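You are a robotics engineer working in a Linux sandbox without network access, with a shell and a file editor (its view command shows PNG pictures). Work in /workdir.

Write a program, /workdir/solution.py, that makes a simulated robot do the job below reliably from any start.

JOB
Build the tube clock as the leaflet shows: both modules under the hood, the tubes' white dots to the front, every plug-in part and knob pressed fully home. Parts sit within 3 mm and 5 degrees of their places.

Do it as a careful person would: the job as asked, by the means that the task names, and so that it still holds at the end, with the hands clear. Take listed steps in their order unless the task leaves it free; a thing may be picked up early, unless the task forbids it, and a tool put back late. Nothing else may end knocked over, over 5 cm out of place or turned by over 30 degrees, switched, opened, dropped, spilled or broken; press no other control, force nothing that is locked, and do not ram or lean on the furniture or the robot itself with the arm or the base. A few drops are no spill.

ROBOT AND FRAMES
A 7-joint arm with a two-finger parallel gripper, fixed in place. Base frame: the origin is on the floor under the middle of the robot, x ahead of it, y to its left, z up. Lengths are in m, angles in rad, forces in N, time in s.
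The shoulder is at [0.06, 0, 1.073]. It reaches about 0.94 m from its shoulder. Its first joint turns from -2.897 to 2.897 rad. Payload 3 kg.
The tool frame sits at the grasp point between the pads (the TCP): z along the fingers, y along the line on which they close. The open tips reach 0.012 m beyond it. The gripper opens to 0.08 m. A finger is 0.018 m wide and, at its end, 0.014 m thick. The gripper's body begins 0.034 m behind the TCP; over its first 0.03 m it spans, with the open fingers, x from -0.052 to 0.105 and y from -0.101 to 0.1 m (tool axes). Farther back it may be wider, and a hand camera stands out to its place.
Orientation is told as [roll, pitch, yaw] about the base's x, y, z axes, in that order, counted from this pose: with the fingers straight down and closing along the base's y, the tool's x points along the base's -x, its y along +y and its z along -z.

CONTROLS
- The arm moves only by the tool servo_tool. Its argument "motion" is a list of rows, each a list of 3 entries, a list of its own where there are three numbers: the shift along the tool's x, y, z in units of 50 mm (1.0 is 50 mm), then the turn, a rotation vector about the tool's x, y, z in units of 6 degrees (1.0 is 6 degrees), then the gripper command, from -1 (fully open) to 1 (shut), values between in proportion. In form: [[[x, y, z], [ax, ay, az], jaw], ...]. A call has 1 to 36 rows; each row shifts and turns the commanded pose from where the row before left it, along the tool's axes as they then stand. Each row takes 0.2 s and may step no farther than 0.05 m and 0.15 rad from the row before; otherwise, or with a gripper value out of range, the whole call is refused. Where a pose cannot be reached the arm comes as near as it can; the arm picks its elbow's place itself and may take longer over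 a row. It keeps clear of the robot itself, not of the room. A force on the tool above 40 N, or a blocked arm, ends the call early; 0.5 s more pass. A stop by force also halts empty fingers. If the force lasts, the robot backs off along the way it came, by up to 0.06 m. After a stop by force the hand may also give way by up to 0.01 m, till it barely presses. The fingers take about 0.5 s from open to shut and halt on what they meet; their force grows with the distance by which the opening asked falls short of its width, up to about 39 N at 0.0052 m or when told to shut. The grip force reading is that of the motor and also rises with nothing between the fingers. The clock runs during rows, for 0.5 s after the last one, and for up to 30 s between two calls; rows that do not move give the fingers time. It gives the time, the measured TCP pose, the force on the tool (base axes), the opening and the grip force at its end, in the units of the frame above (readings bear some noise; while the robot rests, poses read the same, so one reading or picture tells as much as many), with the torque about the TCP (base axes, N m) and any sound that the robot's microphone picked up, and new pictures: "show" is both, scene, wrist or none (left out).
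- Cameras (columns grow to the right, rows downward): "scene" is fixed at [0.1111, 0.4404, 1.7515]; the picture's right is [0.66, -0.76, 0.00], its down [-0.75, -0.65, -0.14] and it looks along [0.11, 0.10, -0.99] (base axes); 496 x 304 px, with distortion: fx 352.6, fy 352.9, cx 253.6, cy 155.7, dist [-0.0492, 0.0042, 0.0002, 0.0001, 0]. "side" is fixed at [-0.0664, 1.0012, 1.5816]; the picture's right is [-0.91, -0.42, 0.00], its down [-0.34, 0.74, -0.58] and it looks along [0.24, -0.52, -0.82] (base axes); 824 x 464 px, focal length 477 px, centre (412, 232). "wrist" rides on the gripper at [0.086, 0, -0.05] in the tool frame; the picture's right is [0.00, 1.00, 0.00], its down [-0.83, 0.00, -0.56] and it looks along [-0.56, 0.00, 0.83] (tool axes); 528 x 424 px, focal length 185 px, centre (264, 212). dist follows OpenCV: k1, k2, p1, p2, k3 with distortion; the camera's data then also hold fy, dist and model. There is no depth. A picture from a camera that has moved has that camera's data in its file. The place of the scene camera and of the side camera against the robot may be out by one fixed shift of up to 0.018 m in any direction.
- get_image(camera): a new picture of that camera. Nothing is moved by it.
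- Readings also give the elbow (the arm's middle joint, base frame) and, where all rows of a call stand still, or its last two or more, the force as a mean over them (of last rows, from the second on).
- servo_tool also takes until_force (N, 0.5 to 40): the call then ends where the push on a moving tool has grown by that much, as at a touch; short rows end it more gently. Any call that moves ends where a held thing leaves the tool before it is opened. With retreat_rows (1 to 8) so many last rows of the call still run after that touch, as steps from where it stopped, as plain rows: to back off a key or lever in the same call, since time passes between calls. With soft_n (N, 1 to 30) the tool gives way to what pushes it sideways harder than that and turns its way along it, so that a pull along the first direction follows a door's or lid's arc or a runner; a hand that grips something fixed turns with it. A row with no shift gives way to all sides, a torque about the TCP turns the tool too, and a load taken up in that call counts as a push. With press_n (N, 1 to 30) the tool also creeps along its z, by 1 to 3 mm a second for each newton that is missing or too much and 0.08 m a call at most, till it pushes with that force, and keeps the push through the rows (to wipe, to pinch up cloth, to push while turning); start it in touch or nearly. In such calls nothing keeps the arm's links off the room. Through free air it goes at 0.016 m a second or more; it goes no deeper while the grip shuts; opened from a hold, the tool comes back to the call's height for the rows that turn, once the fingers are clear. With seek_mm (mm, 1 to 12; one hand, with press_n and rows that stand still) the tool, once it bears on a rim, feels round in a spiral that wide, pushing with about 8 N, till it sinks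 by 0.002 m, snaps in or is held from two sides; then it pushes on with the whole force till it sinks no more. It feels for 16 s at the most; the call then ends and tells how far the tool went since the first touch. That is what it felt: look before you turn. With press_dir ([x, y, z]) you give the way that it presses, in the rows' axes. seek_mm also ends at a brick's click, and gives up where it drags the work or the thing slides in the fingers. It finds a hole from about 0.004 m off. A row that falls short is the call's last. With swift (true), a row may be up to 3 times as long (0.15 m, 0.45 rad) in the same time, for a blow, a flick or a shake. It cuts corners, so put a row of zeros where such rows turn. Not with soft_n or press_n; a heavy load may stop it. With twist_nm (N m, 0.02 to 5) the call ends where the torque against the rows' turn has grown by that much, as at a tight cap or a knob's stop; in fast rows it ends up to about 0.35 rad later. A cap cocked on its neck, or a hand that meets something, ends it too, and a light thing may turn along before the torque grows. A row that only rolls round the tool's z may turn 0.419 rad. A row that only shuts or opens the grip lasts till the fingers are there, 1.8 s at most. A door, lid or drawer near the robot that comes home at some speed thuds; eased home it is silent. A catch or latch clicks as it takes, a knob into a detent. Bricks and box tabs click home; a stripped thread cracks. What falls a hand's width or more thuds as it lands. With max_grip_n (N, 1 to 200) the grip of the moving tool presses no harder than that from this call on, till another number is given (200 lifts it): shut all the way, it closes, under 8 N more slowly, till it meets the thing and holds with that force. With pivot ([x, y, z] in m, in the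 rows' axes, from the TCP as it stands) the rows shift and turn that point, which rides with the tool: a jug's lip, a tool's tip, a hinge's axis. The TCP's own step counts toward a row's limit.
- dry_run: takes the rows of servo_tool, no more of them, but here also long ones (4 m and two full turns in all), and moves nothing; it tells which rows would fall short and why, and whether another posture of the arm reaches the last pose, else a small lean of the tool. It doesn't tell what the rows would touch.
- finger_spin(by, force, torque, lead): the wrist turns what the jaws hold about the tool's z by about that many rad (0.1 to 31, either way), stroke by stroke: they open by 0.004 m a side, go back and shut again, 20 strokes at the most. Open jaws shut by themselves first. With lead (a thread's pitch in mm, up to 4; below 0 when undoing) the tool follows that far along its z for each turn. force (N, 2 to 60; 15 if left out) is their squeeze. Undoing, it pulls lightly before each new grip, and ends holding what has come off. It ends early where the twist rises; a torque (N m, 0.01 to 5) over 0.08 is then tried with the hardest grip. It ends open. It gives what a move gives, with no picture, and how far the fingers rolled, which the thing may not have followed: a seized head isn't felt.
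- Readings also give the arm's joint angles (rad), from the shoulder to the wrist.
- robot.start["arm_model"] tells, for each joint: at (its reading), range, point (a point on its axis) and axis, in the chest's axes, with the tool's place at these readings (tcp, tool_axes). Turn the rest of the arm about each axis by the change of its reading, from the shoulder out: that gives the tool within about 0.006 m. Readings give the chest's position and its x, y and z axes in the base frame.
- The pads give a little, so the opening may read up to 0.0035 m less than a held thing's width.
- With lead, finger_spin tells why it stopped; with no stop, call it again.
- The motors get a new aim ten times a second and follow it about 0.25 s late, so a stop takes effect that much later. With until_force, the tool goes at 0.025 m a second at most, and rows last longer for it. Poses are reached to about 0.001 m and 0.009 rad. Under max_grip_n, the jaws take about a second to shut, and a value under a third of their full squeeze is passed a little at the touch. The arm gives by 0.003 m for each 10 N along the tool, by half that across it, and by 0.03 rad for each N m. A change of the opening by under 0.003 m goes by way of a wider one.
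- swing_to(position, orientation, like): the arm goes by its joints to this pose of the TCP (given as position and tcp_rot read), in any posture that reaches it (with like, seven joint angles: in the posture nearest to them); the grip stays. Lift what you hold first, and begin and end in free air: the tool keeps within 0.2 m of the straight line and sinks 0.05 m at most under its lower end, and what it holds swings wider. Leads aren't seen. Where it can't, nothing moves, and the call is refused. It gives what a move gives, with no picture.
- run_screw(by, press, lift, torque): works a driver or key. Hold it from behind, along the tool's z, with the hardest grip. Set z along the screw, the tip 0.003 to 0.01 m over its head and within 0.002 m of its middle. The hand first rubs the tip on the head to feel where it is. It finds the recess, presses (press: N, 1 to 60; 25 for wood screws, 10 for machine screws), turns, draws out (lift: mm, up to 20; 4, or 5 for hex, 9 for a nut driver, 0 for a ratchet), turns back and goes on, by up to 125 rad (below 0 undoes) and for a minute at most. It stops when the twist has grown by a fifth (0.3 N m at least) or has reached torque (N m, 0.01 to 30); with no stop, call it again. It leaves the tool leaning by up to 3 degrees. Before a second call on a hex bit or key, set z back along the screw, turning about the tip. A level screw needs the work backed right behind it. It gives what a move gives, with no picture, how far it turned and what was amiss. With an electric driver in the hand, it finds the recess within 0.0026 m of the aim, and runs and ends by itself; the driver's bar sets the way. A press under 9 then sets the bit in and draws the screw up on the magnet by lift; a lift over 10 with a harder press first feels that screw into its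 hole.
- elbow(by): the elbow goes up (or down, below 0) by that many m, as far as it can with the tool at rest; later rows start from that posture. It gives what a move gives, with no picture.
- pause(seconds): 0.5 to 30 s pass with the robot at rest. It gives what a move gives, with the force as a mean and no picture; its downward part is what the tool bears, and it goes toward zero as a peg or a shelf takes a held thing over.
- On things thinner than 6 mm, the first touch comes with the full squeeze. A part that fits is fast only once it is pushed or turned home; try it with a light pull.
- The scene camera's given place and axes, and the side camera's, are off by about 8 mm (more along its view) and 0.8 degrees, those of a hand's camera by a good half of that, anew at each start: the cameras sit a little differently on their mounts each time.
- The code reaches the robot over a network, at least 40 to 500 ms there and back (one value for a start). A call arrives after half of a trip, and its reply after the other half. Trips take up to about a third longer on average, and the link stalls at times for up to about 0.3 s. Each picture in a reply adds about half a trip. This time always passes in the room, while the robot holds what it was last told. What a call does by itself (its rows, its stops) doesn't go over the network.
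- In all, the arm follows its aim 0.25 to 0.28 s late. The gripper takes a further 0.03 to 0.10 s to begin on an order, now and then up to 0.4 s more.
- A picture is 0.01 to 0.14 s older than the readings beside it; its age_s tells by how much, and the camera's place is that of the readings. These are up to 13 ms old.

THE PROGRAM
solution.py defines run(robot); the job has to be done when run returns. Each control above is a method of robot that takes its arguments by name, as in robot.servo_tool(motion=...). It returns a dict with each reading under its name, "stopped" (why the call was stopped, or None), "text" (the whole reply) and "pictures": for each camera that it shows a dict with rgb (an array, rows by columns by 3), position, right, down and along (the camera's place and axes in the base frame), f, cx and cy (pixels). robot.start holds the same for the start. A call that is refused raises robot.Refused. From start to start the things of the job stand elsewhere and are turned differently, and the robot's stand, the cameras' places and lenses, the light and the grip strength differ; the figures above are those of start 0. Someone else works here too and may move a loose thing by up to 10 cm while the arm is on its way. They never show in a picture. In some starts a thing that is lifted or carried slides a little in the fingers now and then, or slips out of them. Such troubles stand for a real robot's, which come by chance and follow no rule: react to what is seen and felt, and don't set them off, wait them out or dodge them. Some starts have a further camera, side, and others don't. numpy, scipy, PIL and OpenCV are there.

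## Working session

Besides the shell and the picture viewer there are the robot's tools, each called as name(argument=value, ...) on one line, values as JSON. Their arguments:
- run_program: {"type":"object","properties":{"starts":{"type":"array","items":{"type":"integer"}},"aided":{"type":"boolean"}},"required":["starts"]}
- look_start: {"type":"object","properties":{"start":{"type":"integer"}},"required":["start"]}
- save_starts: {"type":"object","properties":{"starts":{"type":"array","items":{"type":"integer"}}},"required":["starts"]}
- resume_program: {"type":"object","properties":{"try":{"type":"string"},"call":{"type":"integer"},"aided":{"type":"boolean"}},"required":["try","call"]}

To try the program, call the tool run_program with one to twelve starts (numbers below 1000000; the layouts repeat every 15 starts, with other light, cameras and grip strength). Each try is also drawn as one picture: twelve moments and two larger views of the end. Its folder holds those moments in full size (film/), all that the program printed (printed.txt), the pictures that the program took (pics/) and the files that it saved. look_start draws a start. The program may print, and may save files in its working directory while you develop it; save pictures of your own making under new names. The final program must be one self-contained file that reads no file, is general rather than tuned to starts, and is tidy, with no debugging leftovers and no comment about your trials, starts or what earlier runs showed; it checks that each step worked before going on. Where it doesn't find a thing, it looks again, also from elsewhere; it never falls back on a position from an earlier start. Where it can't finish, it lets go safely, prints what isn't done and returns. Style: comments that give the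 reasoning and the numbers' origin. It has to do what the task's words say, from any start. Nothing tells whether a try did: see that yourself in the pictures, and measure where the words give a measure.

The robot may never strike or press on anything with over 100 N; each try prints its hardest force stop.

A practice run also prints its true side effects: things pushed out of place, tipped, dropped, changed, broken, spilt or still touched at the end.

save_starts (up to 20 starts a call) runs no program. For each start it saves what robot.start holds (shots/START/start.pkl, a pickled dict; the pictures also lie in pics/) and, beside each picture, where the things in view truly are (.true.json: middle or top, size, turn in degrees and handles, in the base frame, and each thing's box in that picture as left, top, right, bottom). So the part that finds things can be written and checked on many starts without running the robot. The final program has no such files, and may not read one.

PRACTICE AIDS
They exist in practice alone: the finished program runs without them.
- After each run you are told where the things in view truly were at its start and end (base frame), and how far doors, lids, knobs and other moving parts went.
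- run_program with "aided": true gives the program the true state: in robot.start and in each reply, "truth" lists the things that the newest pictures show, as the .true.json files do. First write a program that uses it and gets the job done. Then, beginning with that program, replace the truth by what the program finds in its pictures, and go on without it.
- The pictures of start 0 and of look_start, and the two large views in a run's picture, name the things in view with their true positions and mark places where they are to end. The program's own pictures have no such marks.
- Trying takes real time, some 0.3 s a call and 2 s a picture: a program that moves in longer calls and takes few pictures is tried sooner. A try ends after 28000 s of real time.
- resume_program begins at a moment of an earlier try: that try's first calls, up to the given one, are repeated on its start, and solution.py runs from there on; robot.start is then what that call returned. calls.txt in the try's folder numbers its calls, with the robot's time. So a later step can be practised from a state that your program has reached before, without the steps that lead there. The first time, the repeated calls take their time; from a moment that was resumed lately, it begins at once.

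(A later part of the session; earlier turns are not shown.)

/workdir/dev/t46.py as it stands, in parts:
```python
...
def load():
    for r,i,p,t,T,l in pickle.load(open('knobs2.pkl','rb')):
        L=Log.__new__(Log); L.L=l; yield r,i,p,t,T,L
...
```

```bash
cd /workdir && cat src/90_job.py
```

```text
# ---------------------------------------------------------------------------
# The job
# ---------------------------------------------------------------------------


class Job:
    def __init__(self, robot):
        self.robot, self.arm = robot, Arm(robot)
        self.bench = self.pilot = self.eyes = self.hands = None
        self.views = [View(picture) for picture in robot.start["pictures"].values()]
        self.surveys = 0

    def get_bearings(self):
        """Find the mat in the pictures so far, and by it all the large things."""
        arm = self.arm
        arm.unhook()
        mat, quality = find_mat(self.views, arm.kinematics.points[0])
        note("mat", quality)
        if quality < 0.28:
            self.look_round()
            raise Setback("the mat is not in sight")
        bench = Bench(mat)
        eyes = Eyes(Pilot(arm, bench), self.robot.start)
        views = eyes.sweep(20 * self.surveys)
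        self.surveys += 1
        self.views = views[:4]
        eyes.calibrate(views)
        self.bench, self.pilot, self.eyes, self.hands = bench, eyes.pilot, eyes, Hands(eyes)
        eyes.spot(views)

    def look_round(self):
        """More pictures while nothing is known: from over the shoulder's height, where the scene camera looks."""
        arm, shoulder = self.arm, self.arm.kinematics.points[0]
        toward = heading(apply(camera_pose(self.robot.start["pictures"]["scene"]), UP * 1000) - shoulder)
        place = shoulder + apply(turn("z", toward + RANDOM.uniform(-20, 20)), (450, 0, 80))
        tool = tool_at(place, toward + RANDOM.uniform(-30, 110), -20)
        joints = arm.kinematics.posture(tool)
        arm.move([raised(arm.aim, max(place[2] - arm.aim[2, 3], 0))])
        if joints is not None:
            arm.swing_wide(arm.joints, tool, joints)
        arm.move([], rest=1, show="both")
        self.views = self.views[-3:] + [View(picture) for picture in arm.reply["pictures"].values()]

    def take_stock(self):
        """After a setback: see afresh where everything is, from other sides than before."""
        arm, bench, eyes, pilot = self.arm, self.bench, self.eyes, self.pilot
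        arm.move([], rest=3)
        arm.unload()
        if pilot.held and arm.gap < 2:
            bench.forget(pilot.held)
            pilot.held = None
        pilot.rise()
        if not pilot.held:
            arm.grip(80)
        self.surveys += 1
        views = eyes.sweep((0, 25, -25)[self.surveys % 3])
        base = bench.base.pose
        # Once a part is plugged in through it, the hood cannot leave the base.
        pinned = any(thing.kind in (LAMP, TUBE) for thing in bench.fitted)
        for thing in bench.things:
            if thing is not pilot.held and (thing.doubted or (thing.kind is HOOD and not pinned)):
                bench.forget(thing)
        eyes.find_large_things(views)
        for thing in eyes.missing(views):
            bench.forget(thing)
        eyes.spot(views)
        # Unless the base's move explains the setback, a fresh grasp is the best cure.
        if pilot.held and apart(base, bench.base.pose)[0] < 3:
            self.put_right(pilot.held)

    def open_steps(self):
        return self.bench.open_steps() if self.bench else STEPS

    def put_right(self, thing, waiting=None):
        """Set a part down so that it is easier to take. False if it cannot be moved."""
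        plan, into_holder = Planner(self.pilot, thing, waiting=waiting).put_right()
        note("put right", thing, plan, into_holder)
        if plan:
            (self.hands.plug if into_holder else self.hands.set_down)(plan)
        return plan is not None

    def clear_way(self, plan):
        """Move a loose part that is in the way of a plan. False if there is none that can be moved."""
        return bool(plan) and not self.pilot.held and any(self.put_right(*blocker) for blocker in plan.blockers)

    def advance(self, kind, seats):
        """Fit one part of this kind, or move something so that it can be fitted."""
        bench, held, shoulder = self.bench, self.pilot.held, self.arm.kinematics.points[0]
        if held and held.kind is not kind and self.put_right(held):
            return None
        # Far parts need a tilted hand, for which there is most room while the base is empty.
        parts = sorted((thing for thing in bench.loose if thing.kind is kind and held in (None, thing)),
                       key=lambda thing: -np.linalg.norm(thing.middle - shoulder))
        places = [bench.base.pose @ seat for seat in seats]
        for thing in parts:
            plan = Planner(self.pilot, thing).plug_into(places)
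            note("plug", thing, plan)
            if plan:
                return self.hands.plug(plan, seats[np.argmin([apart(place, plan.goal)[0] for place in places])])
        for thing in parts:
            unhindered = Planner(self.pilot, thing, bench.loose)
            plan = unhindered.plug_into(places)
            # It is better to move one small neighbour than to take this part twice.
            easy = plan and len(plan.blockers) == 1 and plan.blockers[0][0].kind not in (LAMP, HOOD)
            if ((easy and self.clear_way(plan)) or self.put_right(thing) or self.clear_way(plan)
                    or self.clear_way(unhindered.put_right()[0])):
                return None
        for thing in parts:
            thing.doubted = True
        raise Impasse(f"there is no way to take a {kind.name}" if parts else f"a {kind.name} is not in sight")

    def review(self):
        """A last look at the clock from the front, which also takes the hand well clear of it."""
        base, eyes = self.bench.base, self.eyes
        views = [eyes.look(apply(base.pose, (x, 0, 70)), heading(base.pose[:3, 1]), -10, 230) for x in (-70, 70)]
        if eyes.missing(views) or not all(eyes.confirm(base, view) for view in views):
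            raise Setback("the clock does not look as it should")

    def work(self):
        """Go through the steps; give up on one that 24 moves have not finished. True if all is done."""
        in_doubt, moves, most_fitted = False, 0, 0
        while moves < 24:
            try:
                moves += 1
                if not self.bench:
                    self.get_bearings()
                elif in_doubt:
                    self.take_stock()
                in_doubt = False
                if not self.open_steps():
                    self.review()
                    return True
                self.advance(*self.open_steps()[0])
            except (Setback, self.robot.Refused) as setback:
                print(f"Setback: {setback}.")
                in_doubt = not isinstance(setback, Slip)
                if isinstance(setback, Impasse):
                    moves += 2  # only a fresh look can help, and eight of those are enough
            if self.bench and len(self.bench.fitted) > most_fitted:
                moves, most_fitted, self.pilot.tried = 0, len(self.bench.fitted), []
        return False

    def give_up(self):
        """Put down what is in the hand, take the hand clear and tell what is left."""
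        pilot = self.pilot
        if pilot:
            with contextlib.suppress(Setback):
                if pilot.held:
                    pilot.rise()
                    self.put_right(pilot.held)
            if pilot.held:
                self.hands.abandon()
            pilot.rise()
        left = [f"{len(seats)} x {kind.name}" for kind, seats in self.open_steps()]
        print(f"Not done: {', '.join(left) or 'the last check'}.")


def run(robot):
    job = Job(robot)
    if job.work():
        print("The clock is built.")
    else:
        job.give_up()
```

```bash
cd /workdir && cat src/40_arm.py; grep -h -B1 -A1 "touch" runs/039_*/notes.txt | grep -A1 "touch.* 1[23]\.[0-9]*$" | cut -c1-200 | head -60
```

```text
# ---------------------------------------------------------------------------
# The arm
# ---------------------------------------------------------------------------

DOWN = pose(np.diag([-1.0, 1.0, -1.0]))  # the tool at orientation zero
STILL = [0.0, 0.0, 0.0]
MAST = np.array([-160, 160, 0])  # a part of the robot, on the back left corner of its plate
# A change of the joints that rolls the forearm away from the mast, and the postures that then pass it by 50 mm:
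# leaning back with the hand drawn in, the forearm rolled over to the mast's right, and forward again.
OFF_THE_MAST = np.array([0, 0, 0.4, -0.2, -0.5, 0.1, 0.2])
ROUND_THE_MAST = np.array([(1.3, -1.4, 0.9, 1.8, -0.1, 1.2, 1.7), (1.0, -1.5, -0.1, 1.5, 0, 0.9, 1.5),
                           (0.8, -0.5, 0, 2.3, 0, 1.0, 1.0)])


def tool_pose(reply):
    rotation = Rotation.from_euler("xyz", reply["tcp_rot"]).as_matrix()
    return pose(rotation, np.array(reply["position"]) * 1000) @ DOWN


def tool_at(place, yaw, tilt=0):
    """A tool pose: the camera looks along the heading yaw, and a tilt above 0 raises it."""
    return shift(*place) @ turn("z", yaw) @ turn("y", tilt) @ DOWN


def raised(tool, height):
    return moved(tool, UP * height)


class Setback(Exception):
    """A step did not go as planned."""


class Slip(Setback):
    """A part has shifted in the fingers; all else is as it was."""


class Impasse(Setback):
    """The next part cannot be found or cannot be taken."""


class Kinematics:
    """The arm's own model of its joints, to tell beforehand how it would follow a path."""

    def __init__(self, start):
        model = start["arm_model"]
        chest = pose(np.array(start["chest axes"]).T, np.array(start["chest position"]) * 1000)
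        # Joints stay 0.1 rad from their ends, and the elbow 0.3 rad from straight, which it is at 0.47.
        self.zero, self.limits = np.array(model["at"]), np.array(model["range"]) + [0.1, -0.1]
        self.limits[3, 0] = 0.77
        self.points = apply(chest, np.array(model["point"]) * 1000)
        self.axes = unit(np.array(model["axis"]) @ chest[:3, :3].T)
        self.tool = chest @ pose(np.array(model["tool_axes"]).T, np.array(model["tcp"]) * 1000)
        self.cross = np.cross(np.eye(3)[None], self.axes[:, None])

    def forward(self, joints):
        """The tool's pose, and a point on each joint's axis with that axis."""
        angle = (joints - self.zero)[:, None, None]
        links = np.tile(np.eye(4), (7, 1, 1))
        links[:, :3, :3] += np.sin(angle) * self.cross + (1 - np.cos(angle)) * self.cross @ self.cross
        links[:, :3, 3] = self.points - (links[:, :3, :3] @ self.points[..., None])[..., 0]
        for i in range(1, 7):
            links[i] = links[i - 1] @ links[i]
        points = (links[:, :3, :3] @ self.points[..., None])[..., 0] + links[:, :3, 3]
        return links[6] @ self.tool, points, (links[:, :3, :3] @ self.axes[..., None])[..., 0]

    def forearm(self, joints):
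        _, points, axes = self.forward(joints)
        return Thing(FOREARM, pose(np.c_[np.cross(axes[5], axes[4]), axes[5], axes[4]], points[5]))

    def solve(self, joints, goal, steps=10):
        """The joint angles at a pose, by the least motion from these; None if there are none near."""
        free = np.ones(7)
        for _ in range(steps):
            tool, points, axes = self.forward(joints)
            # Metres and radians are weighed against each other by a lever of 0.3 m.
            error = np.r_[(goal[:3, 3] - tool[:3, 3]) / 1000,
                          0.3 * cv2.Rodrigues(goal[:3, :3] @ tool[:3, :3].T)[0].ravel()]
            size = np.linalg.norm(error)
            if size < 0.0005:
                return joints
            jacobian = np.vstack([np.cross(axes, (tool[:3, 3] - points) / 1000).T, 0.3 * axes.T]) * free
            wish = joints + jacobian.T @ np.linalg.solve(jacobian @ jacobian.T + 3e-4 * np.eye(6),
                                                         error * min(1, 0.12 / size))
            joints = np.clip(wish, *self.limits.T)
            free *= joints == wish
        return None

    def wrist_turn(self, tool):
        """How far (degrees) the last joint is from the middle of its range with the hand at about this pose."""
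        # With the hand down, that joint's angle is the arm's heading less the tool's yaw.
        angle = heading(tool[:3, 3] - self.points[0]) - (heading(tool[:3, 1]) - 90)
        return (angle - np.degrees(self.limits[6].mean()) + 180) % 360 - 180

    def posture(self, goal):
        """Joint angles with the elbow up at which the tool has this pose, or None."""
        # The search begins facing the goal: shoulder a little forward, elbow bent, hand down.
        first, last = np.radians([heading(goal[:3, 3] - self.points[0]), self.wrist_turn(goal)])
        joints = self.solve(np.array([first, 0.3, 0, 1.9, 0, 1.0, self.limits[6].mean() + last]), goal, 20)
        # With another joint at its end the search rolls the elbow out sideways, where it comes near the table.
        return joints if joints is not None and abs(joints[2]) < 0.7 else None

    def follow(self, joints, path):
        """The joint angles at each pose of a path, or None if it takes a joint to its end."""
        found = []
        for goal in path:
            joints = self.solve(joints, goal)
            if joints is None or (joints[:, None] == self.limits).any():
                return None
            found.append(joints)
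        return found


class Arm:
    """The robot's controls in mm and poses. Rows count from the commanded pose, kept here as aim."""

    def __init__(self, robot):
        self.robot, self.kinematics = robot, Kinematics(robot.start)
        self.heard = ""
        self.read(robot.start)
        self.aim, self.jaw = self.pose, max(1 - self.gap / 40, -1)

    def read(self, reply):
        self.reply, self.pose = reply, tool_pose(reply)
        self.joints = np.array(reply["joint angles"])
        self.gap = reply["finger_gap"] * 1000
        self.force = np.array(reply.get("mean force", reply["contact_force"]))
        self.heard += f" {reply.get('heard') or ''}"

    def swing(self, goal, joints):
        """Go to a pose with all joints turning evenly. False if the robot finds no way and stays put."""
        orientation = Rotation.from_matrix((goal @ DOWN)[:3, :3]).as_euler("xyz")
        try:
            self.read(self.robot.swing_to(position=(goal[:3, 3] / 1000).tolist(),
                                          orientation=orientation.tolist(), like=joints.tolist()))
        except self.robot.Refused:
            note("  swing refused", goal[:3, 3], self.joints, joints)
            return False
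        self.aim = goal
        if self.reply["stopped"] or apart(self.pose, goal)[0] > 5:
            self.aim = self.pose
            raise Setback(f"a swing fell short: {self.reply['stopped']}")
        return True

    def swing_wide(self, first, tool, last, piece=1.0):
        """A swing that bows far from the straight line is refused, so a wide one goes in pieces of so many rad."""
        pieces = int(np.abs(last - first)[:6].max() / piece) + 1
        stops = [(self.kinematics.forward(joints)[0], joints) for joints in np.linspace(first, last, pieces + 1)[1:-1]]
        return all(self.swing(*stop) for stop in stops + [(tool, last)])

    def unhook(self):
        """If the forearm lies behind the robot's mast, which then bars the way to the table, bring it round."""
        elbow, wrist = self.kinematics.forward(self.joints)[1][3:5]
        ahead, left, _ = apply(turn("z", -heading(wrist - elbow)), MAST - elbow)
        # The forearm's thin half runs 60 to 110 mm left of the line from the elbow to the wrist.
        if ahead > 0 and left < 60:
            for joints in (self.joints + OFF_THE_MAST, *ROUND_THE_MAST):
                # Short swings let the robot bend the way to keep clear of itself.
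                if not self.swing_wide(self.joints, self.kinematics.forward(joints)[0], joints, piece=0.2):
                    raise Setback("the arm does not get round the mast")

    def move(self, path, step=15.0, spin=8.0, rest=0, **options):
        """Go through poses in rows of up to step mm and spin degrees, then rest for some rows. False if stopped."""
        rows, last = [], self.aim
        for goal in path:
            distance, angle = apart(last, goal)
            count = max(1, int(np.ceil(max(distance / step, angle / spin) - 1e-6)))
            poses = [blend(last, goal, i / count) for i in range(count + 1)]
            for before, after in zip(poses, poses[1:]):
                six = untwist(inverse(before) @ after)
                rows.append((after, [(six[:3] / 50).tolist(), (six[3:] / 6).tolist(), self.jaw]))
            last = goal
        rows += [(last, [STILL, STILL, self.jaw])] * rest
        for first in range(0, len(rows), 36):
            poses, motion = zip(*rows[first:first + 36])
            self.read(self.robot.servo_tool(motion=list(motion), **options))
            if self.reply["stopped"] or "out of reach" in self.reply["text"]:
                self.aim = self.pose
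                return False
            self.aim = poses[-1]
        return True

    def settle(self, goal, within=0.4):
        """Joint friction leaves the tool up to a mm off its aim: correct by the readings."""
        for _ in range(3):
            distance, angle = apart(self.pose, goal)
            if distance < within and angle < 0.5:
                break
            self.aim = blend(self.aim, self.pose, 0.6)
            self.move([goal])

    def grip(self, gap):
        self.jaw = float(np.clip(1 - gap / 40, -1, 1))
        self.move([], rest=2)

    def press(self, force, path=(), rows=8, **options):
        """Push straight down with a force, through some poses and then for some rows."""
        self.move(path, spin=1.5, rest=rows, press_n=force, press_dir=(-self.aim[2, :3]).tolist(), **options)
        # The aim ends below the tool, by what the arm and its joints' friction give: 0.5 mm a newton.
        self.aim = raised(self.pose, -0.5 * max(self.force[2], 0))

    def unload(self):
        """Ease a push off, so that the tool does not lunge when it lets go."""
        if self.force[2] > 4:
            self.press(2, rows=9, soft_n=1)
340/155/45   touch 0 0.19 12.94
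342/156/45     STOP stopped in row 6: the force on the tool passed its limit at  40 N (the readings are from after the stop); the commanded p
```

```bash
cd /workdir && cat src/20_models.py; cat dev/note.py
```

```text
# ---------------------------------------------------------------------------
# The kit: sizes and colours of its pieces. x is to the right, y to the back.
# A plug-in part counts from the middle of its peg's end.
# ---------------------------------------------------------------------------

# Colours (sRGB) of faces that look up, and of those that look sideways.
PAINTS = {
    "room": ((140, 140, 138), (140, 140, 138)),
    "mat": ((99, 125, 144), (82, 72, 53)),
    "table": ((83, 99, 94), (83, 99, 94)),
    "wood": ((103, 85, 75), (46, 39, 34)),
    "circuit": ((50, 90, 64), (26, 45, 30)),
    "black": ((36, 37, 39), (22, 24, 25)),
    "hole": ((36, 40, 38), (36, 40, 38)),
    "steel": ((186, 189, 191), (70, 78, 74)),
    "cream": ((233, 229, 210), (122, 122, 113)),
    "paper": ((190, 188, 180), (160, 160, 158)),
    "blue": ((45, 80, 165), (14, 40, 85)),
    "purple": ((105, 58, 160), (46, 28, 78)),
    "yellow": ((230, 202, 84), (119, 101, 37)),
    "white": ((240, 243, 241), (156, 161, 160)),
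    "brass": ((215, 170, 60), (56, 53, 22)),
    "brown": ((54, 48, 47), (33, 28, 28)),
    "anode": ((58, 58, 55), (49, 49, 45)),
    "mica": ((165, 163, 150), (165, 163, 150)),
    "orange": ((215, 110, 65), (140, 62, 40)),
}
PAINT_NUMBER = {name: number for number, name in enumerate(PAINTS)}
PAINT_TOP, PAINT_SIDE = np.array(list(PAINTS.values()), np.float32).transpose(1, 0, 2)

# 200 directions spread evenly over the sphere, a golden angle apart.
SIDES = np.array([(np.sqrt(1 - z * z) * np.cos(2.39996 * i), np.sqrt(1 - z * z) * np.sin(2.39996 * i), z)
                  for i, z in enumerate(np.linspace(-0.995, 0.995, 200))])


class Kind:
    """What a piece looks like; unseen adds solids, such as glass, that only take up room.

    A broad piece has points on its edges only; the corners of what moves are tested against its faces.
    """

    def __init__(self, name, looks, unseen=(), broad=False):
        self.name, self.broad = name, broad
        self.looks, self.body = Shape(*looks), Shape(*looks, *unseen)
        self.paints = np.array([PAINT_NUMBER.get(solid.paint, -1) for solid in looks])

    def dots(self):
        """Points on the body's edges and faces, to test for collisions."""
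        return self.body.seams(4) if self.broad else np.vstack([self.body.surface(4)[0], self.body.seams(3)])

    @functools.lru_cache
    def skin(self, count):
        """About so many points on what is seen: places, normals, paint numbers, and areas from all SIDES.

        From a side where the piece hides a point behind another of its solids, the point's area is 0.
        """
        area = sum(solid.area for solid in self.looks.solids)
        surface = self.looks.surface(np.sqrt(area / count))
        points, normals, solids, areas = (column[self.paints[surface[2]] >= 0] for column in surface)
        shown = []
        for eye in self.body.middle + SIDES * 8 * self.body.radius:
            depth, first, _ = self.looks.cast(eye, unit(points - eye))
            shown.append((first == solids) | (depth > np.linalg.norm(points - eye, axis=1) - 0.5))
        # The lamp's two small dots are all that tells which way it points, so they count threefold.
        weights = np.where(self.paints[solids] == PAINT_NUMBER["orange"], 3, 1)
        return points, normals, self.paints[solids], areas * shown * weights


class Part(Kind):
    """A piece that is picked up.

    mark is its most telling paint. pinches lists where the pads may hold it:
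    middle, direction of closing, width, and a cost for the less good ones. It slides by stroke
    into its place. fold is the turn after which it looks and fits the same: 0 for any turn.
    tips are the leans under which, let go on the mat, it falls from its head onto its side and from
    its side towards upright: those that bring its middle over the edge it rests on, less 6 degrees.
    """

    def __init__(self, name, looks, mark, pinches, stroke, fold=360, tips=(), unseen=()):
        super().__init__(name, looks, unseen)
        self.mark, self.pinches, self.stroke = PAINT_NUMBER[mark], pinches, stroke
        self.fold, self.tips = fold, tips
        self.hull = Solid(self.body.points[ConvexHull(self.body.points).vertices], None)
        self.grain = self.body.surface(1.5)[0]


class Thing:
    def __init__(self, kind, place):
        self.kind, self.pose = kind, place
        self.oriented = True  # false for a tube whose dot has not been seen
        self.doubted = False  # true while it is being handled, and its place has to be seen again

    @property
    def middle(self):
        return apply(self.pose, self.kind.body.middle)


def block(at, size, heights, paint):
    return box(*((a - s / 2, a + s / 2) for a, s in zip(at, size)), heights, paint)


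def peg(back, front, depth, length):
    """Pegs that fit only one way round are wider at the back."""
    return Solid([(side * width / 2, y, z) for width, y in ((back, depth / 2), (front, -depth / 2))
                  for side in (-1, 1) for z in (0, length)], "black")


def all_round(middle, width, cost):
    """Pinches across a round body, every 15 degrees."""
    return [(middle, (np.cos(a), np.sin(a), 0), width, cost) for a in np.radians(np.arange(0, 180, 15))]


ALONG_X, ALONG_Y, ALONG_Z = np.eye(3)
TUBE_SOCKETS, MODULE_SOCKETS, SHAFTS = (-72, 72, -34, 34), {"blue": -112, "purple": 112}, (-144, 144)
MODULE_HOLDERS = {"blue": (225, -85), "purple": (-225, -85)}

TABLE = Kind("table", [box(1100, (-168, 550), (-30, -10), "table")], [box(1600, (-300, 800), (-60, -10))], broad=True)
MAT = Kind("mat", [box(720, 300, (-10, 0), "mat")], broad=True)
# No loose part stands higher than a tube in its holder; the hand crosses the table above that.
HEADROOM = Kind("headroom", [box(1200, (-280, 300), (-10, 70))], broad=True)
HOLDERS = Kind("holders", [block((x, 70), (19.6, 11.6), (0, 10), "black") for x in (-300, -230, 230, 300)]
               + [block(at, (21, 11.6), (0, 10), "black") for at in MODULE_HOLDERS.values()]
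               + [block((-230, -6), (10, 8), (0, 10), "black")])
LEAFLET = Kind("leaflet", [box(420, 193, (0, 3), "paper"),
                           Solid([(x, y + t, z) for x in (-210, 210) for t in (0, 4)
                                  for y, z in ((-96.5, 3), (52, 264))], "paper")], broad=True)
BASE = Kind("base", [box(344, 90, (2, 22), "wood"), box(306, 46, (22, 24.2), "circuit"),
                     box(10, 8, (24, 54.5), "black")]
            + [block((x, 0), (19, 11), (24, 54.5), "black") for x in TUBE_SOCKETS]
            + [block((x, 0), (21, 11), (24, 33), paint) for paint, x in MODULE_SOCKETS.items()]
            + [block((x, 13.5), (18, 7), (24, 27), "black") for x in (-53, 53)]
            + [block((x, 0), (12, 12), (24, 31), "steel") for x in SHAFTS]
            + [rod(3, 31, 66, "steel", (x, 0), 12) for x in SHAFTS])

HOOD = Part("hood",
            [box(320, 58, (0, 32), "cream"), box(11, 9.5, (31, 32.1), "hole")]
            + [block((x, 0), (19.6, 11.6), (31, 32.1), "hole") for x in TUBE_SOCKETS]
            + [rod(3.7, 31, 32.1, "hole", (x, 0), 12) for x in SHAFTS],
            mark="cream", stroke=14,
            pinches=[((x, 0, 24), ALONG_Y, 58, abs(x) / 10) for x in (0, -20, 20, -45, 45)])
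BOARD_PINCHES = ([((0, y, z), ALONG_X, 26, cost) for y, z, cost in ((4, 15, 1), (-2, 15, 3), (10, 15, 3), (-8, 12, 8))]
                 + [((0, 0, 10), ALONG_Y, 36, 10), ((0, 0, 3), ALONG_Y, 5.8, 2), ((0, 2, 3), ALONG_X, 15.2, 6)])
# Both modules have a peg with a collar under their board, and a stripe along its front.
MODULE_TRIM = [peg(15.2, 11.2, 5.8, 7), box(17.2, 7.2, (7, 9.1), "black"),
               box(24.6, (-17.2, -13.1), (10, 10.7), "white")]
BLUE = Part("blue module",
            [*MODULE_TRIM, box(26, 36, (9.1, 10.6), "blue"),
             box(24.5, (-6.7, 17.3), (10.6, 20.2), "blue"), box(11.7, (-6.8, 17.4), (10.6, 20.3), "yellow")],
            mark="blue", stroke=7, tips=(107, 66),
            pinches=[((0, 5.3, 16.5), ALONG_Y, 24.2, 0)] + BOARD_PINCHES)
PURPLE = Part("purple module",
              [*MODULE_TRIM, box(26, 36, (9.1, 10.6), "purple"),
               lathe([(12.5, 10.6), (12.5, 18.1), (10.4, 19.5)], "purple", (0, 4)),
               rod(10.1, 19.2, 19.8, "white", (0, 4))],
              mark="purple", stroke=7, tips=(107, 66),
              pinches=all_round((0, 4, 16.5), 25.4, 0) + BOARD_PINCHES)
TUBE = Part("number tube",
            [peg(13.6, 9.2, 5.4, 8.2), lathe([(11.7, 8.2), (11.7, 17), (9.5, 19)], "brown"),
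             box(4.6, (-12, -11), (10.6, 15.6), "white"), rod(7.7, 24.6, 55.4, "anode"), rod(8.2, 55.4, 56, "mica")],
            unseen=[lathe([(10, 19), (10, 59), (7.5, 65), (2, 68)])], mark="anode", stroke=8,
            pinches=all_round((0, 0, 41), 20, 0) + all_round((0, 0, 50), 20, 1) + all_round((0, 0, 34), 20, 2)
            + [((0, 0, 34), ALONG_Z, 68, 15)])
LAMP = Part("colon lamp",
            [peg(5.6, 5.6, 3.8, 8), lathe([(7.4, 8), (7.4, 16.9), (6.1, 18.7)], "brown"),
             ball(3, 33.5, "orange"), ball(3, 46.5, "orange")],
            unseen=[lathe([(6.5, 19), (6.5, 53), (4.5, 57), (1, 58)])], mark="brown", stroke=8, fold=180,
            pinches=all_round((0, 0, 33), 13, 0) + all_round((0, 0, 41), 13, 1.5) + all_round((0, 0, 48), 13, 4)
            + [((0, 0, 29), ALONG_Z, 58, 15)])
KNOB = Part("knob", [rod(9.85, 0, 15.7, "brass"), rod(3, -0.1, 1, "hole", sides=12)],
            mark="brass", stroke=10, fold=0, tips=(122, 45), pinches=all_round((0, 0, 8), 20.5, 0))
# The core of a tube's dot, which blur does not reach, on the foot that can hide it.
DOT = Kind("white dot", [box(2.6, (-12, -11.6), (11.8, 14.4), "white"), rod(11.7, 8.2, 17)])
COVERED = Kind("base with hood", [*BASE.looks.solids, box(320, 58, (22, 54), "cream")])
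KIT = {HOOD: 1, BLUE: 1, PURPLE: 1, KNOB: 2, TUBE: 4, LAMP: 1}  # the most telling colours first

# The leaflet's steps in order: each kind of part with its places on the base.
STEPS = [(BLUE, [shift(MODULE_SOCKETS["blue"], 0, 26)]), (PURPLE, [shift(MODULE_SOCKETS["purple"], 0, 26)]),
         (HOOD, [shift(0, 0, 22)]), (LAMP, [shift(0, 0, 46)]),
         (TUBE, [shift(x, 0, 46) for x in TUBE_SOCKETS]), (KNOB, [shift(x, 0, 56) for x in SHAFTS])]
HOLDER_OF = {BLUE: shift(*MODULE_HOLDERS["blue"], 2.5), PURPLE: shift(*MODULE_HOLDERS["purple"], 2.5)}

# The hand in the tool's frame. The palm, the block on its one side, and the camera with its strut on the
# other are 2 mm larger than they measure; the wrist is a drum about all of its turns.
FINGER = Kind("finger", [Solid([(x, y, z) for z, half, thick in ((12, 9, 15), (-36, 10.5, 27))
                                for x in (-half, half) for y in (0, thick)], None)])
PALM = Kind("palm", [Solid([(x, y, z) for z, a, b in ((-32, 21, 93), (-42, 25, 103), (-70, 34, 105), (-160, 34, 105))
                            for x in (-a, a) for y in (-b, b)], None)],
            unseen=[box((-54, -20), 36, (-100, -43.5)), rod(62, -270, -100, sides=12),
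                    Solid([(x, y, z) for x, z in ((96, -47), (112, -70), (90, -87), (30, -115), (30, -85))
                           for y in (-14, 14)], None)])
# The forearm counts from the wrist; z is the fifth joint's axis, y the sixth's, along which its housing bulges.
FOREARM = Kind("forearm", [Solid([(r * np.cos(a), y, z + r * np.sin(a)) for a in np.radians(range(0, 360, 45))
                                  for r, y in ((45, -135), (66, -70), (66, 70), (45, 135)) for z in (0, -330)], None)])


def hand(tool, gap):
    return [Thing(PALM, tool)] + [Thing(FINGER, tool @ turn("z", side) @ shift(0, gap / 2, 0)) for side in (0, 180)]

# ---- development only ----
import pickle, time, atexit
CTX = {'log': [], 'truth': {}}
def fmt(x):
    M = CTX.get('bench').mat.pose if CTX.get('bench') else np.eye(4)
    if isinstance(x, Thing):
        P = inverse(M) @ x.pose; s = f"<{x.kind.name.split()[0]} {fmt(P[:3,3])} t{lean(P):.1f} y{heading(P[:3,0]):.1f}"
        T = [t for t in CTX['truth'].values() if x.kind.name.split()[0].replace('knob','brass') in t['name'] and t['name'] != 'clock']
        if T:
            t = min(T, key=lambda t: np.linalg.norm(np.array(t['centre'])*1000-x.middle))
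            R = CTX['arm'].pose[:3,:3] if CTX.get('pilot') and CTX['pilot'].held is x else M[:3,:3]
            s += f" err{fmt((x.middle-np.array(t['centre'])*1000)@R)} t{t['tilt']} y{t['yaw']+45:.0f}"
        return s+'>'
    if isinstance(x, Plan):
        g = x.grasp; v = lambda w: 'held' if w is None else f"(y{(heading((inverse(M)@w.tool)[:3,1])+360)%360-180:.0f} t{lean(w.tool@DOWN):.0f} o{w.opening:.0f} c{w.cost:.1f})"
        return f"[cost {x.cost:.1f} tcp{fmt(g.pose[:3,3])} tilt {g.tilt:.0f} {v(x.fetch)} -> {fmt((inverse(M)@x.goal)[:3,3])} t{lean(x.goal):.0f} {v(x.bring)}]"
    if isinstance(x, (np.ndarray, list)) and len(x) and not isinstance(x[0], str):
        d = 2 if np.abs(x).max() < .5 else 1
        return '('+' '.join(f"{round(float(a),d)+0:g}" for a in np.ravel(x))+')'
    if isinstance(x, (float, np.floating)): return f"{x:.2f}"
    return str(x)[:60]
def note(*a, only=True):
    if not only: return
    arm = CTX.get('arm')
    print(f"{arm.reply['time_s']:.0f}/{CTX.get('calls',0)}/{len(CTX['log'])}" if arm else '', *map(fmt, a), file=CTX.get('out'), flush=True)
_read, _snap, _einit = Arm.read, Eyes.snap, Eyes.__init__
def read(self, reply):
    _read(self, reply); CTX['calls'] = CTX.get('calls', -1)+1; CTX['arm'] = self
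    if reply.get('pictures') and reply.get('truth'): CTX['truth'] = {i: t for i, t in enumerate(reply['truth'])}
    if reply.get('heard') and 'snap' not in reply['heard']: note('HEARD', reply['heard'])
    if reply['stopped'] and 'as much as was asked' not in reply['stopped']: note('    STOP', reply['stopped'][:60], reply['stopped'][60:120])
def snap(self):
    v = _snap(self); a = self.arm; b = self.bench
    CTX['log'].append(dict(T=a.pose, gap=a.gap, pic=a.reply['pictures']['wrist'], truth=a.reply.get('truth'), q=a.joints, mount=self.mount, mat=b.mat.pose, t=a.reply['time_s'],
        leaflet=b.leaflet.pose, base=b.base.pose, things=[(t.kind.name, t.pose, t in b.fitted, t is self.pilot.held) for t in list(b.fitted)+b.loose]))
    return v
def einit(self, *a):
    _einit(self, *a); CTX['bench'] = self.bench; CTX['mount'] = self.mount; CTX['pilot'] = self.pilot; CTX['mat'] = self.bench.mat.pose
Arm.read, Eyes.snap, Eyes.__init__ = read, snap, einit
_nudge = Eyes.nudge
def nudge(self, *a, **k):
    CTX['share'] = _nudge(self, *a, **k); return CTX['share']
Eyes.nudge = nudge
_sinit = Setback.__init__
def sinit(self, *a):
    Exception.__init__(self, *a); arm=CTX.get('arm')
    note('SETBACK', *a, *((apply(inverse(CTX['bench'].mat.pose), arm.pose[:3,3]), arm.force, arm.gap) if arm and CTX.get('bench') else ()))
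Setback.__init__ = sinit
_run = run
def run(robot):
    t = time.process_time(); CTX['out'] = open('notes.txt', 'w')
    try: _run(robot)
    finally:
        pickle.dump(dict(log=CTX['log'], mat=CTX.get('mat'), mount=CTX.get('mount')), open('log.pkl', 'wb')); note('END cpu', time.process_time()-t)
_move = Arm.move
def move(self, path, *a, **k):
    ok = _move(self, path, *a, **k); s = self.reply['stopped']
    if s and 'as much as was asked' not in s or np.linalg.norm(self.force[:2]) > 5:
        import sys
        f = sys._getframe(1)
        note('    MOVE', f.f_code.co_name, f.f_back.f_code.co_name, {x: k[x] for x in k if x != 'press_dir'}, self.force, *((apply(inverse(CTX['bench'].mat.pose), self.pose[:3,3]),) if CTX.get('bench') else ()))
    return ok
Arm.move = move
```

```bash
cd /workdir && for d in runs/039_* runs/03[3-7]_*; do [ -f $d/notes.txt ] || continue; echo -n "$(basename $d): "; awk '/plug <hood/{f=1} f&&/(touch|pressed|STOP|MOVE)/{printf "%s | ", $0} /sits.*hood/{if(f){print $0}; f=0}' $d/notes.txt | sed 's/[0-9]*\/[0-9]*\/[0-9]* *//g' | cut -c1-260; echo; done | grep -v '^$'
```

```text
039_start175: touch 0 0.54 1.46 | pressed 0.82 0.06 (-1.7 -1.4 8.2) (-0.19 0.11 -0.11) [] | sits 1.00 0.73 <hood (0.9 59.9 22.3) t0.1 y0.2 err(0.3 -0.29 0.33) t0 y0>
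039_start176: touch 0 0.66 1.12 | pressed 0.60 0.02 (-0.2 -1 7.6) (0.26 0.18 0.1) [] | sits 1.00 0.69 <hood (0.1 59.4 22.2) t0.2 y0.0 err(-0.1 -0.26 0.17) t0 y0>
039_start177: touch 0 0.87 0.40 | pressed 0.89 -0.10 (-1.7 -1.4 8.2) (-0.48 -0.31 -0.03) [] | sits 1.00 0.60 <hood (0 59.9 22.3) t0.4 y0.1 err(0.6 -0.1 -0.1) t0 y0>
039_start180: touch 0 0.43 -0.09 | pressed 0.16 -0.09 (-1 -1.3 8.1) (-0.47 -0.17 -0.25) [] | sits 1.00 0.93 <hood (0.6 59.6 22.5) t0.4 y-0.1 err(-0.2 0 0.9) t0 y0>
039_start184: MOVE touch enter {'step': 3, 'until_force': 3} (-2.9 -4.8 2.2) (-0.9 61.2 49.2) | touch 0 0.61 3.07 | pressed 0.48 -0.03 (-1.4 -1.5 6.5) (-0.01 0.25 -0.03) [] | sits 0.99 1.05 <hood (0.2 60.2 22.4) t0.6 y0.3 err(0.5 -0.3 0.2) t0 y0>
039_start186: touch 0 0.26 0.63 | pressed 1.05 0.33 (-0.3 -1.5 7.8) (0.42 0.12 0.27) [] | sits 1.00 0.64 <hood (0 57.8 22.5) t0.1 y-0.6 err(0.6 -0.3 -0.3) t0 y-1>
039_start189: touch 0 0.54 2.61 | pressed 0.61 0.21 (-0.8 -1.3 7.5) (-0.29 -0.49 -0.13) [] | sits 1.00 1.47 <hood (-0.1 59.9 22.4) t0.3 y-0.3 err(0.11 0.36 -0.06) t0 y0>
039_start193: touch 0 0.42 0.25 | pressed 0.31 0.05 (-1.2 -1.1 7.6) (-0.28 -0.31 -0.21) [] | sits 1.00 1.81 <hood (0.5 60.1 22.3) t0.2 y0.3 err(0.41 0.4 -0.32) t0 y0>
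039_start195: touch 0 0.19 12.94 | STOP stopped in row 6: the force on the tool passed its limit at  40 N (the readings are from after the stop); the commanded p | MOVE press sinks {'spin': 1.5, 'rest': 8, 'press_n': 10, 'soft_n': 2} (-1.6 -2.3 2.1) (-0.1 60.5 45.7) | press
039_start197: touch 0 0.67 11.56 | pressed 0.75 0.06 (-0.3 -1.1 5) (0.07 0.27 0.12) [] | sits 1.00 1.35 <hood (-0.4 60 22.1) t0.4 y-0.4 err(-0.8 -0.2 0.2) t0 y0>
039_start198: touch 0 0.53 2.00 | pressed 0.70 -0.30 (-1 -2.1 8.2) (-0.29 -0.3 -0.14) [] | sits 1.00 1.27 <hood (0.5 59.3 22.1) t0.5 y-0.1 err(0.38 -0.05 0.13) t0 y0>
039_start199: touch 0 0.23 6.64 | pressed 0.25 0.04 (-1.3 -3.1 5.9) (-0.19 -0.04 -0.14) [] | sits 1.00 0.82 <hood (-0.1 59.7 22.4) t0.6 y0.1 err(0.4 -0.6 -0.1) t0 y0>
033_start164: 
035_start164: 
035_start77777: 
036_start164: 
036_start77777: 
037_start164: 
037_start77777: 
```

```bash
cd /workdir && grep -h "MOVE" runs/039_*/notes.txt | grep -v centre_lamp | cut -c1-200 | head -60; echo; grep -c MOVE runs/039_*/notes.txt
```

```text
828/451/84     MOVE press sinks {'spin': 1.5, 'rest': 8, 'press_n': 10, 'seek_mm': 4} (-0.6 0 7.6) (35.6 56.5 88.1)
466/226/54     MOVE press sinks {'spin': 1.5, 'rest': 8, 'press_n': 10, 'seek_mm': 4} (0.1 0.7 7.6) (-65.6 55 92.9)
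679/346/71     MOVE pick carry {} (-0.1 -0.3 1.7) (-299.5 -20 100.1)
745/379/82     MOVE take_stock work {'rest': 3} (-0.35 0.39 -0.28) (-300.7 -21.2 109.6)
590/284/69     MOVE touch enter {'step': 3, 'until_force': 3} (-2.9 -4.8 2.2) (-0.9 61.2 49.2)
972/485/97     MOVE press sinks {'spin': 1.5, 'rest': 8, 'press_n': 10, 'seek_mm': 4} (-0.4 -0.5 6.6) (144.1 60 71.8)
299/149/43     MOVE press sinks {'spin': 1.5, 'rest': 8, 'press_n': 10, 'seek_mm': 4} (1.4 -1 7.7) (113.4 60.9 50.6)
760/429/84     MOVE press sinks {'spin': 1.5, 'rest': 8, 'press_n': 10, 'seek_mm': 4} (0.1 -0.6 6.7) (144.3 56.1 72)
618/321/68     MOVE press sinks {'spin': 1.5, 'rest': 8, 'press_n': 10, 'seek_mm': 4} (-0.7 -0.1 7.9) (71.2 60.8 96.3)
937/490/102     MOVE press sinks {'spin': 1.5, 'rest': 8, 'press_n': 10, 'seek_mm': 4} (0 -0.3 7.2) (144.6 59.2 70)
342/156/45     MOVE press sinks {'spin': 1.5, 'rest': 8, 'press_n': 10, 'soft_n': 2} (-1.6 -2.3 2.1) (-0.1 60.5 45.7)
878/463/91     MOVE press sinks {'spin': 1.5, 'rest': 8, 'press_n': 10, 'seek_mm': 4} (0 -0.7 6.3) (143.8 60.6 68.7)

runs/039_start175/notes.txt:3
runs/039_start176/notes.txt:2
runs/039_start177/notes.txt:5
runs/039_start180/notes.txt:2
runs/039_start184/notes.txt:4
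runs/039_start186/notes.txt:4
runs/039_start189/notes.txt:4
runs/039_start193/notes.txt:2
runs/039_start195/notes.txt:3
runs/039_start197/notes.txt:2
runs/039_start198/notes.txt:2
runs/039_start199/notes.txt:3
```

```bash
cd /workdir && sed -n 105,175p runs/039_start177/notes.txt | cut -c1-200; ls runs/039_start177
```

```text
411/199/50     MOVE centre_lamp plug {'spin': 0.9, 'twist_nm': 0.05} (0.4 -0.9 -0.5) (0.6 58.6 79.9)
411/199/50   play 29.62
422/205/51 sits 0.93 1.00 <colon (-0.3 59.4 46.1) t0.5 y179.9 err(-0.6 0.1 -0.4) t0 y180>
422/205/51 plug <number (-299.8 70.1 2.2) t0.0 y-0.8 err(-0.18 -0.47 -0.31) t0 y0> [cost 1.6 tcp(0 0 41) tilt 0 (y59 t0 o36 c0.0) -> (-72.2 60.1 46) t0 (y60 t0 o36 c0.0)]
427/208/52 confirm number tube 0.97 (0.12 0.03 0 0 0 -0.03)
436/213/52 gripped 17.90 20 (-0.43 -0.12 0.17) (0.35 -0.19 -0.11 -0.11 0.4 -0.12)
442/217/53 carried <number (-72.3 60.3 96) t0.3 y-0.1 err(1 -0.2 -4.5) t2 y3> 18.20
442/217/53 in hand 0.87 (0 0.2 4.1 0.3 0.4 0)
442/217/53       ->  <number (-72 60.1 91.9) t0.8 y-0.1 err(1 0 -0.4) t2 y3> 1.74
442/217/53 SETBACK the number tube has slid by 4 mm and swung by 0 degrees (-72.2 60.2 137.2) (0.09 -0.23 -0.14) 18.20
442/217/53 plug <number (-72 60.1 91.9) t0.8 y-0.1 err(1 0 -0.4) t2 y3> [cost 3.9 tcp(0.4 0 45.3) tilt 1 held -> (-72.2 60.1 46) t0 (y60 t1 o36 c2.0)]
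444/219/54 carried <number (-72.2 60.5 96.2) t0.0 y-0.1 err(0.9 0.5 0.3) t2 y3> 18.20
444/219/54 in hand 0.83 (-0.01 0.02 0 0.11 -0.01 -0.05)
444/219/54       ->  <number (-72.1 60.5 96.2) t0.0 y-0.1 err(0.9 0.5 0.3) t2 y3> 1.74
444/219/54 confirm base 0.93 (0.5 -0.7 0 0 0 -0.2)
450/224/54   touch 0 0.33 8.10
452/225/54    pressed 0.38 5.60 (-0.1 -2 8.1) (-0.05 0 -0.06) []
466/226/54     STOP stopped in row 8: it sank and bears again, or is held from t wo sides; the commanded pose is now the measured one
466/226/54     MOVE press sinks {'spin': 1.5, 'rest': 8, 'press_n': 10, 'seek_mm': 4} (0.1 0.7 7.6) (-65.6 55 92.9)
466/226/54    pressed 6.88 1.60 (0.1 0.7 7.6) (-0.04 -0.03 0.01) ['snap']
469/227/54    home 18 6.60 1.11 (-0.6 -2.3 16) (-0.09 0.03 -0.05) ['snap']
475/231/55 sits 0.52 0.78 <number (-71.6 59 45.9) t0.1 y-0.2 err(-2.4 1.1 -1.6) t6 y1>
475/231/55 plug <number (-229.8 70 2.1) t0.0 y-0.3 err(-0.21 0.18 -0.33) t0 y0> [cost 1.6 tcp(0 0 41) tilt 0 (y45 t0 o36 c0.0) -> (72.2 59.2 46) t0 (y45 t0 o36 c0.0)]
480/234/56 confirm number tube 0.96 (0.23 -0.26 0 0 0 0)
486/236/56 gripped 18.20 20 (-0.04 0.03 -0.01) (-0.04 0.07 -0.13 0.11 0 -0.1)
496/242/57 carried <number (72.7 59.2 95.8) t0.0 y-0.3 err(0.3 -0.2 0.6) t0 y0> 18.20
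496/242/57 in hand 0.85 (0 0.1 0.1 -0.1 -0.5 0)
496/242/57       ->  <number (72.5 59.3 95.8) t0.3 y-0.3 err(0.3 -0.1 0.7) t0 y0> 1.60
496/242/57 confirm base 0.73 (-0.22 0.11 0 0 0 -0.04)
500/244/57   touch 0 0.32 7.78
502/245/57    pressed 0.31 4.48 (-1.4 -1.6 7.8) (-0.05 0.1 -0.02) []
504/246/57    home 18 0.39 0.38 (-1.9 -1.7 15.5) (-0.07 0.04 -0.02) ['snap']
511/250/58 sits 0.77 0.65 <number (72.3 58.9 46) t0.5 y-0.2 err(-0.9 0 -1.4) t1 y0>
511/250/58 plug <number (282.6 80.3 12.4) t91.7 y71.8 err(0.27 0.36 -0.02) t93 y71> None
511/250/58 plug <number (230.3 70.4 2.2) t0.0 y0.8 err(-0.35 -0.28 -0.29) t0 y0> [cost 1.7 tcp(0 0 41) tilt 0 (y61 t0 o36 c0.0) -> (-34 59.7 46) t0 (y60 t0 o36 c0.1)]
517/255/59 confirm number tube 0.86 (-0.3 -0.06 0 0 0 0.03)
526/260/59 gripped 18.20 20 (0.03 -0.06 0.02) (-0.8 0.4 0 0.1 0 -0.1)
534/266/60 carried <number (-33.5 59.1 126.1) t0.2 y-0.3 err(0.47 0.01 0.39) t0 y-1> 18.20
534/266/60 in hand 0.82 (0 0 -0.3 0 -0.5 0)
534/266/60       ->  <number (-33.6 59.1 126.2) t0.4 y-0.3 err(0.44 0.03 0.23) t0 y-1> 1.60
534/266/60 confirm base 0.79 (0.4 -0.49 0 0 0 0.04)
540/270/60   touch 0 0.08 6.44
542/271/60    pressed 0.27 4.14 (-1.4 -1.4 8.3) (-0.06 0.09 -0.03) []
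545/272/60    home 18 0.19 0.24 (-0.8 -1.9 15.4) (-0.04 0.09 -0.01) ['snap']
552/276/61 sits 0.77 0.43 <number (-33.9 59.3 46) t0.3 y-0.1 err(-0.2 -0.2 -1.5) t0 y0>
552/276/61 plug <number (282.6 80.3 12.4) t91.7 y71.8 err(0.27 0.36 -0.02) t93 y71> None
552/276/61 put right <number (282.6 80.3 12.4) t91.7 y71.8 err(0.27 0.36 -0.02) t93 y71> [cost 20.2 tcp(-6.8 -11.7 44.6) tilt 75 (y-107 t22 o36 c1.8) -> (-319.9 -109.9 0) t0 (y120 t75 o36 c0.0)] False
559/279/62 confirm number tube 0.83 (0.2 -0.2 -0.4 -0.5 -0.5 0)
567/284/62 gripped 17.20 20 (-0.03 -0.11 0.22) (0 0.5 0 0 0.1 0.2)
579/291/63 carried <number (-319.9 -110.3 95.3) t0.1 y-30.0 err(0 0.2 0.8) t1 y-21> 17.40
579/291/63 in hand 0.79 (0 0.1 0.5 0.1 -1.3 0)
579/291/63       ->  <number (-320.4 -110.6 95) t0.6 y-30.0 err(-0.3 0.3 0.8) t1 y-21> 2.48
587/296/63 set down (0.5 1.2 0.5 0 -0.1 0.1) (-0.2 -0.6 0.6)
608/307/66 quality 0.50
608/307/66 found 0.86 <number (-319.7 -110.9 0.2) t0.3 y9.3 err(-0.2 -0.5 -0.3) t0 y-21>
608/307/66   detail 3.28 -5.58
619/311/67   detail 6.67 -7.71
619/311/67   fine <number (-319.5 -111 0.4) t0.0 y-20.7 err(-0.2 -0.5 -0.1) t0 y-21> True
619/311/67 plug <number (-319.5 -111 0.4) t0.0 y-20.7 err(-0.2 -0.5 -0.1) t0 y-21> [cost 1.7 tcp(0 0 41) tilt 0 (y39 t0 o36 c0.0) -> (34.4 58.9 46) t0 (y60 t0 o36 c0.0)]
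625/314/68 confirm number tube 0.93 (0.1 -0.22 0 0 0 -0.13)
634/319/68 gripped 18.10 20 (-0.15 -0.05 -0.01) (-0.8 -0.1 -0.1 0 0.2 0)
642/325/69 carried <number (34.5 57.9 126.2) t0.3 y-0.4 err(0.3 0.8 0.3) t0 y-1> 18.10
642/325/69 in hand 0.78 (0 0.16 0.29 0.15 -0.27 -0.04)
642/325/69       ->  <number (34.4 57.9 126) t0.5 y-0.3 err(0.3 0.9 0.4) t0 y-1> 1.62
642/325/69 confirm base 0.85 (-0.6 0 0 0 0 0.1)
650/330/69   touch 0 0.19 7.54
652/331/69    pressed 0.38 4.64 (-1.3 -1.1 8) (-0.06 0.04 -0.01) []
654/332/69    home 18 0.73 0.73 (-1.4 -1.7 15.5) (-0.03 0.05 -0.03) ['snap']
661/336/70 sits 0.76 0.19 <number (33.9 59.2 46) t0.0 y-0.0 err(-0.25 -0.14 -0.47) t0 y-1>
661/336/70 plug <knob (-299.6 -20.1 0.3) t0.0 y73.9 err(-0.03 0 -0.39) t0 y0> [cost 4.8 tcp(0 0 14) tilt 0 (y14 t0 o36 c0.0) -> (-144.2 59.3 56) t0 (y75 t0 o36 c2.0)]
667/339/71 confirm knob 1.00 (0.38 0.42 0 0 0 0)
calls.txt
film
film.png
log.pkl
notes.txt
pics
printed.txt
solution.py
```

```bash
cd /workdir && cat > /tmp/base.py <<'E'
import pickle,sys,numpy as np
for r in sys.argv[1:]:
    L=pickle.load(open(f'runs/{r}/log.pkl','rb'))['log']
    last=None
    print(r)
    for i,e in enumerate(L):
        if not e['truth']: continue
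        b=[t for t in e['truth'] if t['name']=='clock' or 'base' in t['name']]
        if not b: continue
        c=(np.array(b[0]['centre'])*1000).round(1).tolist(),b[0]['yaw']
        if c!=last: print('  ',i,round(e['t']),c)
        last=c
E
python3 /tmp/base.py 039_start175 039_start186 039_start177 039_start180 039_start184
```

```text
039_start175
   0 4 ([361.0, 530.0, 783.0], -45.0)
   49 378 ([360.0, 528.0, 783.0], -45.0)
   64 559 ([359.0, 527.0, 783.0], -45.0)
   87 876 ([359.0, 527.0, 783.0], -44.0)
039_start186
   0 4 ([290.0, 601.0, 783.0], -45.0)
   43 308 ([289.0, 599.0, 783.0], -46.0)
   58 420 ([289.0, 600.0, 783.0], -46.0)
   84 768 ([288.0, 599.0, 783.0], -46.0)
039_start177
   0 4 ([361.0, 460.0, 783.0], -45.0)
   49 382 ([360.0, 459.0, 783.0], -45.0)
039_start180
   0 4 ([290.0, 601.0, 783.0], -45.0)
039_start184
   0 4 ([325.0, 566.0, 783.0], -45.0)
```

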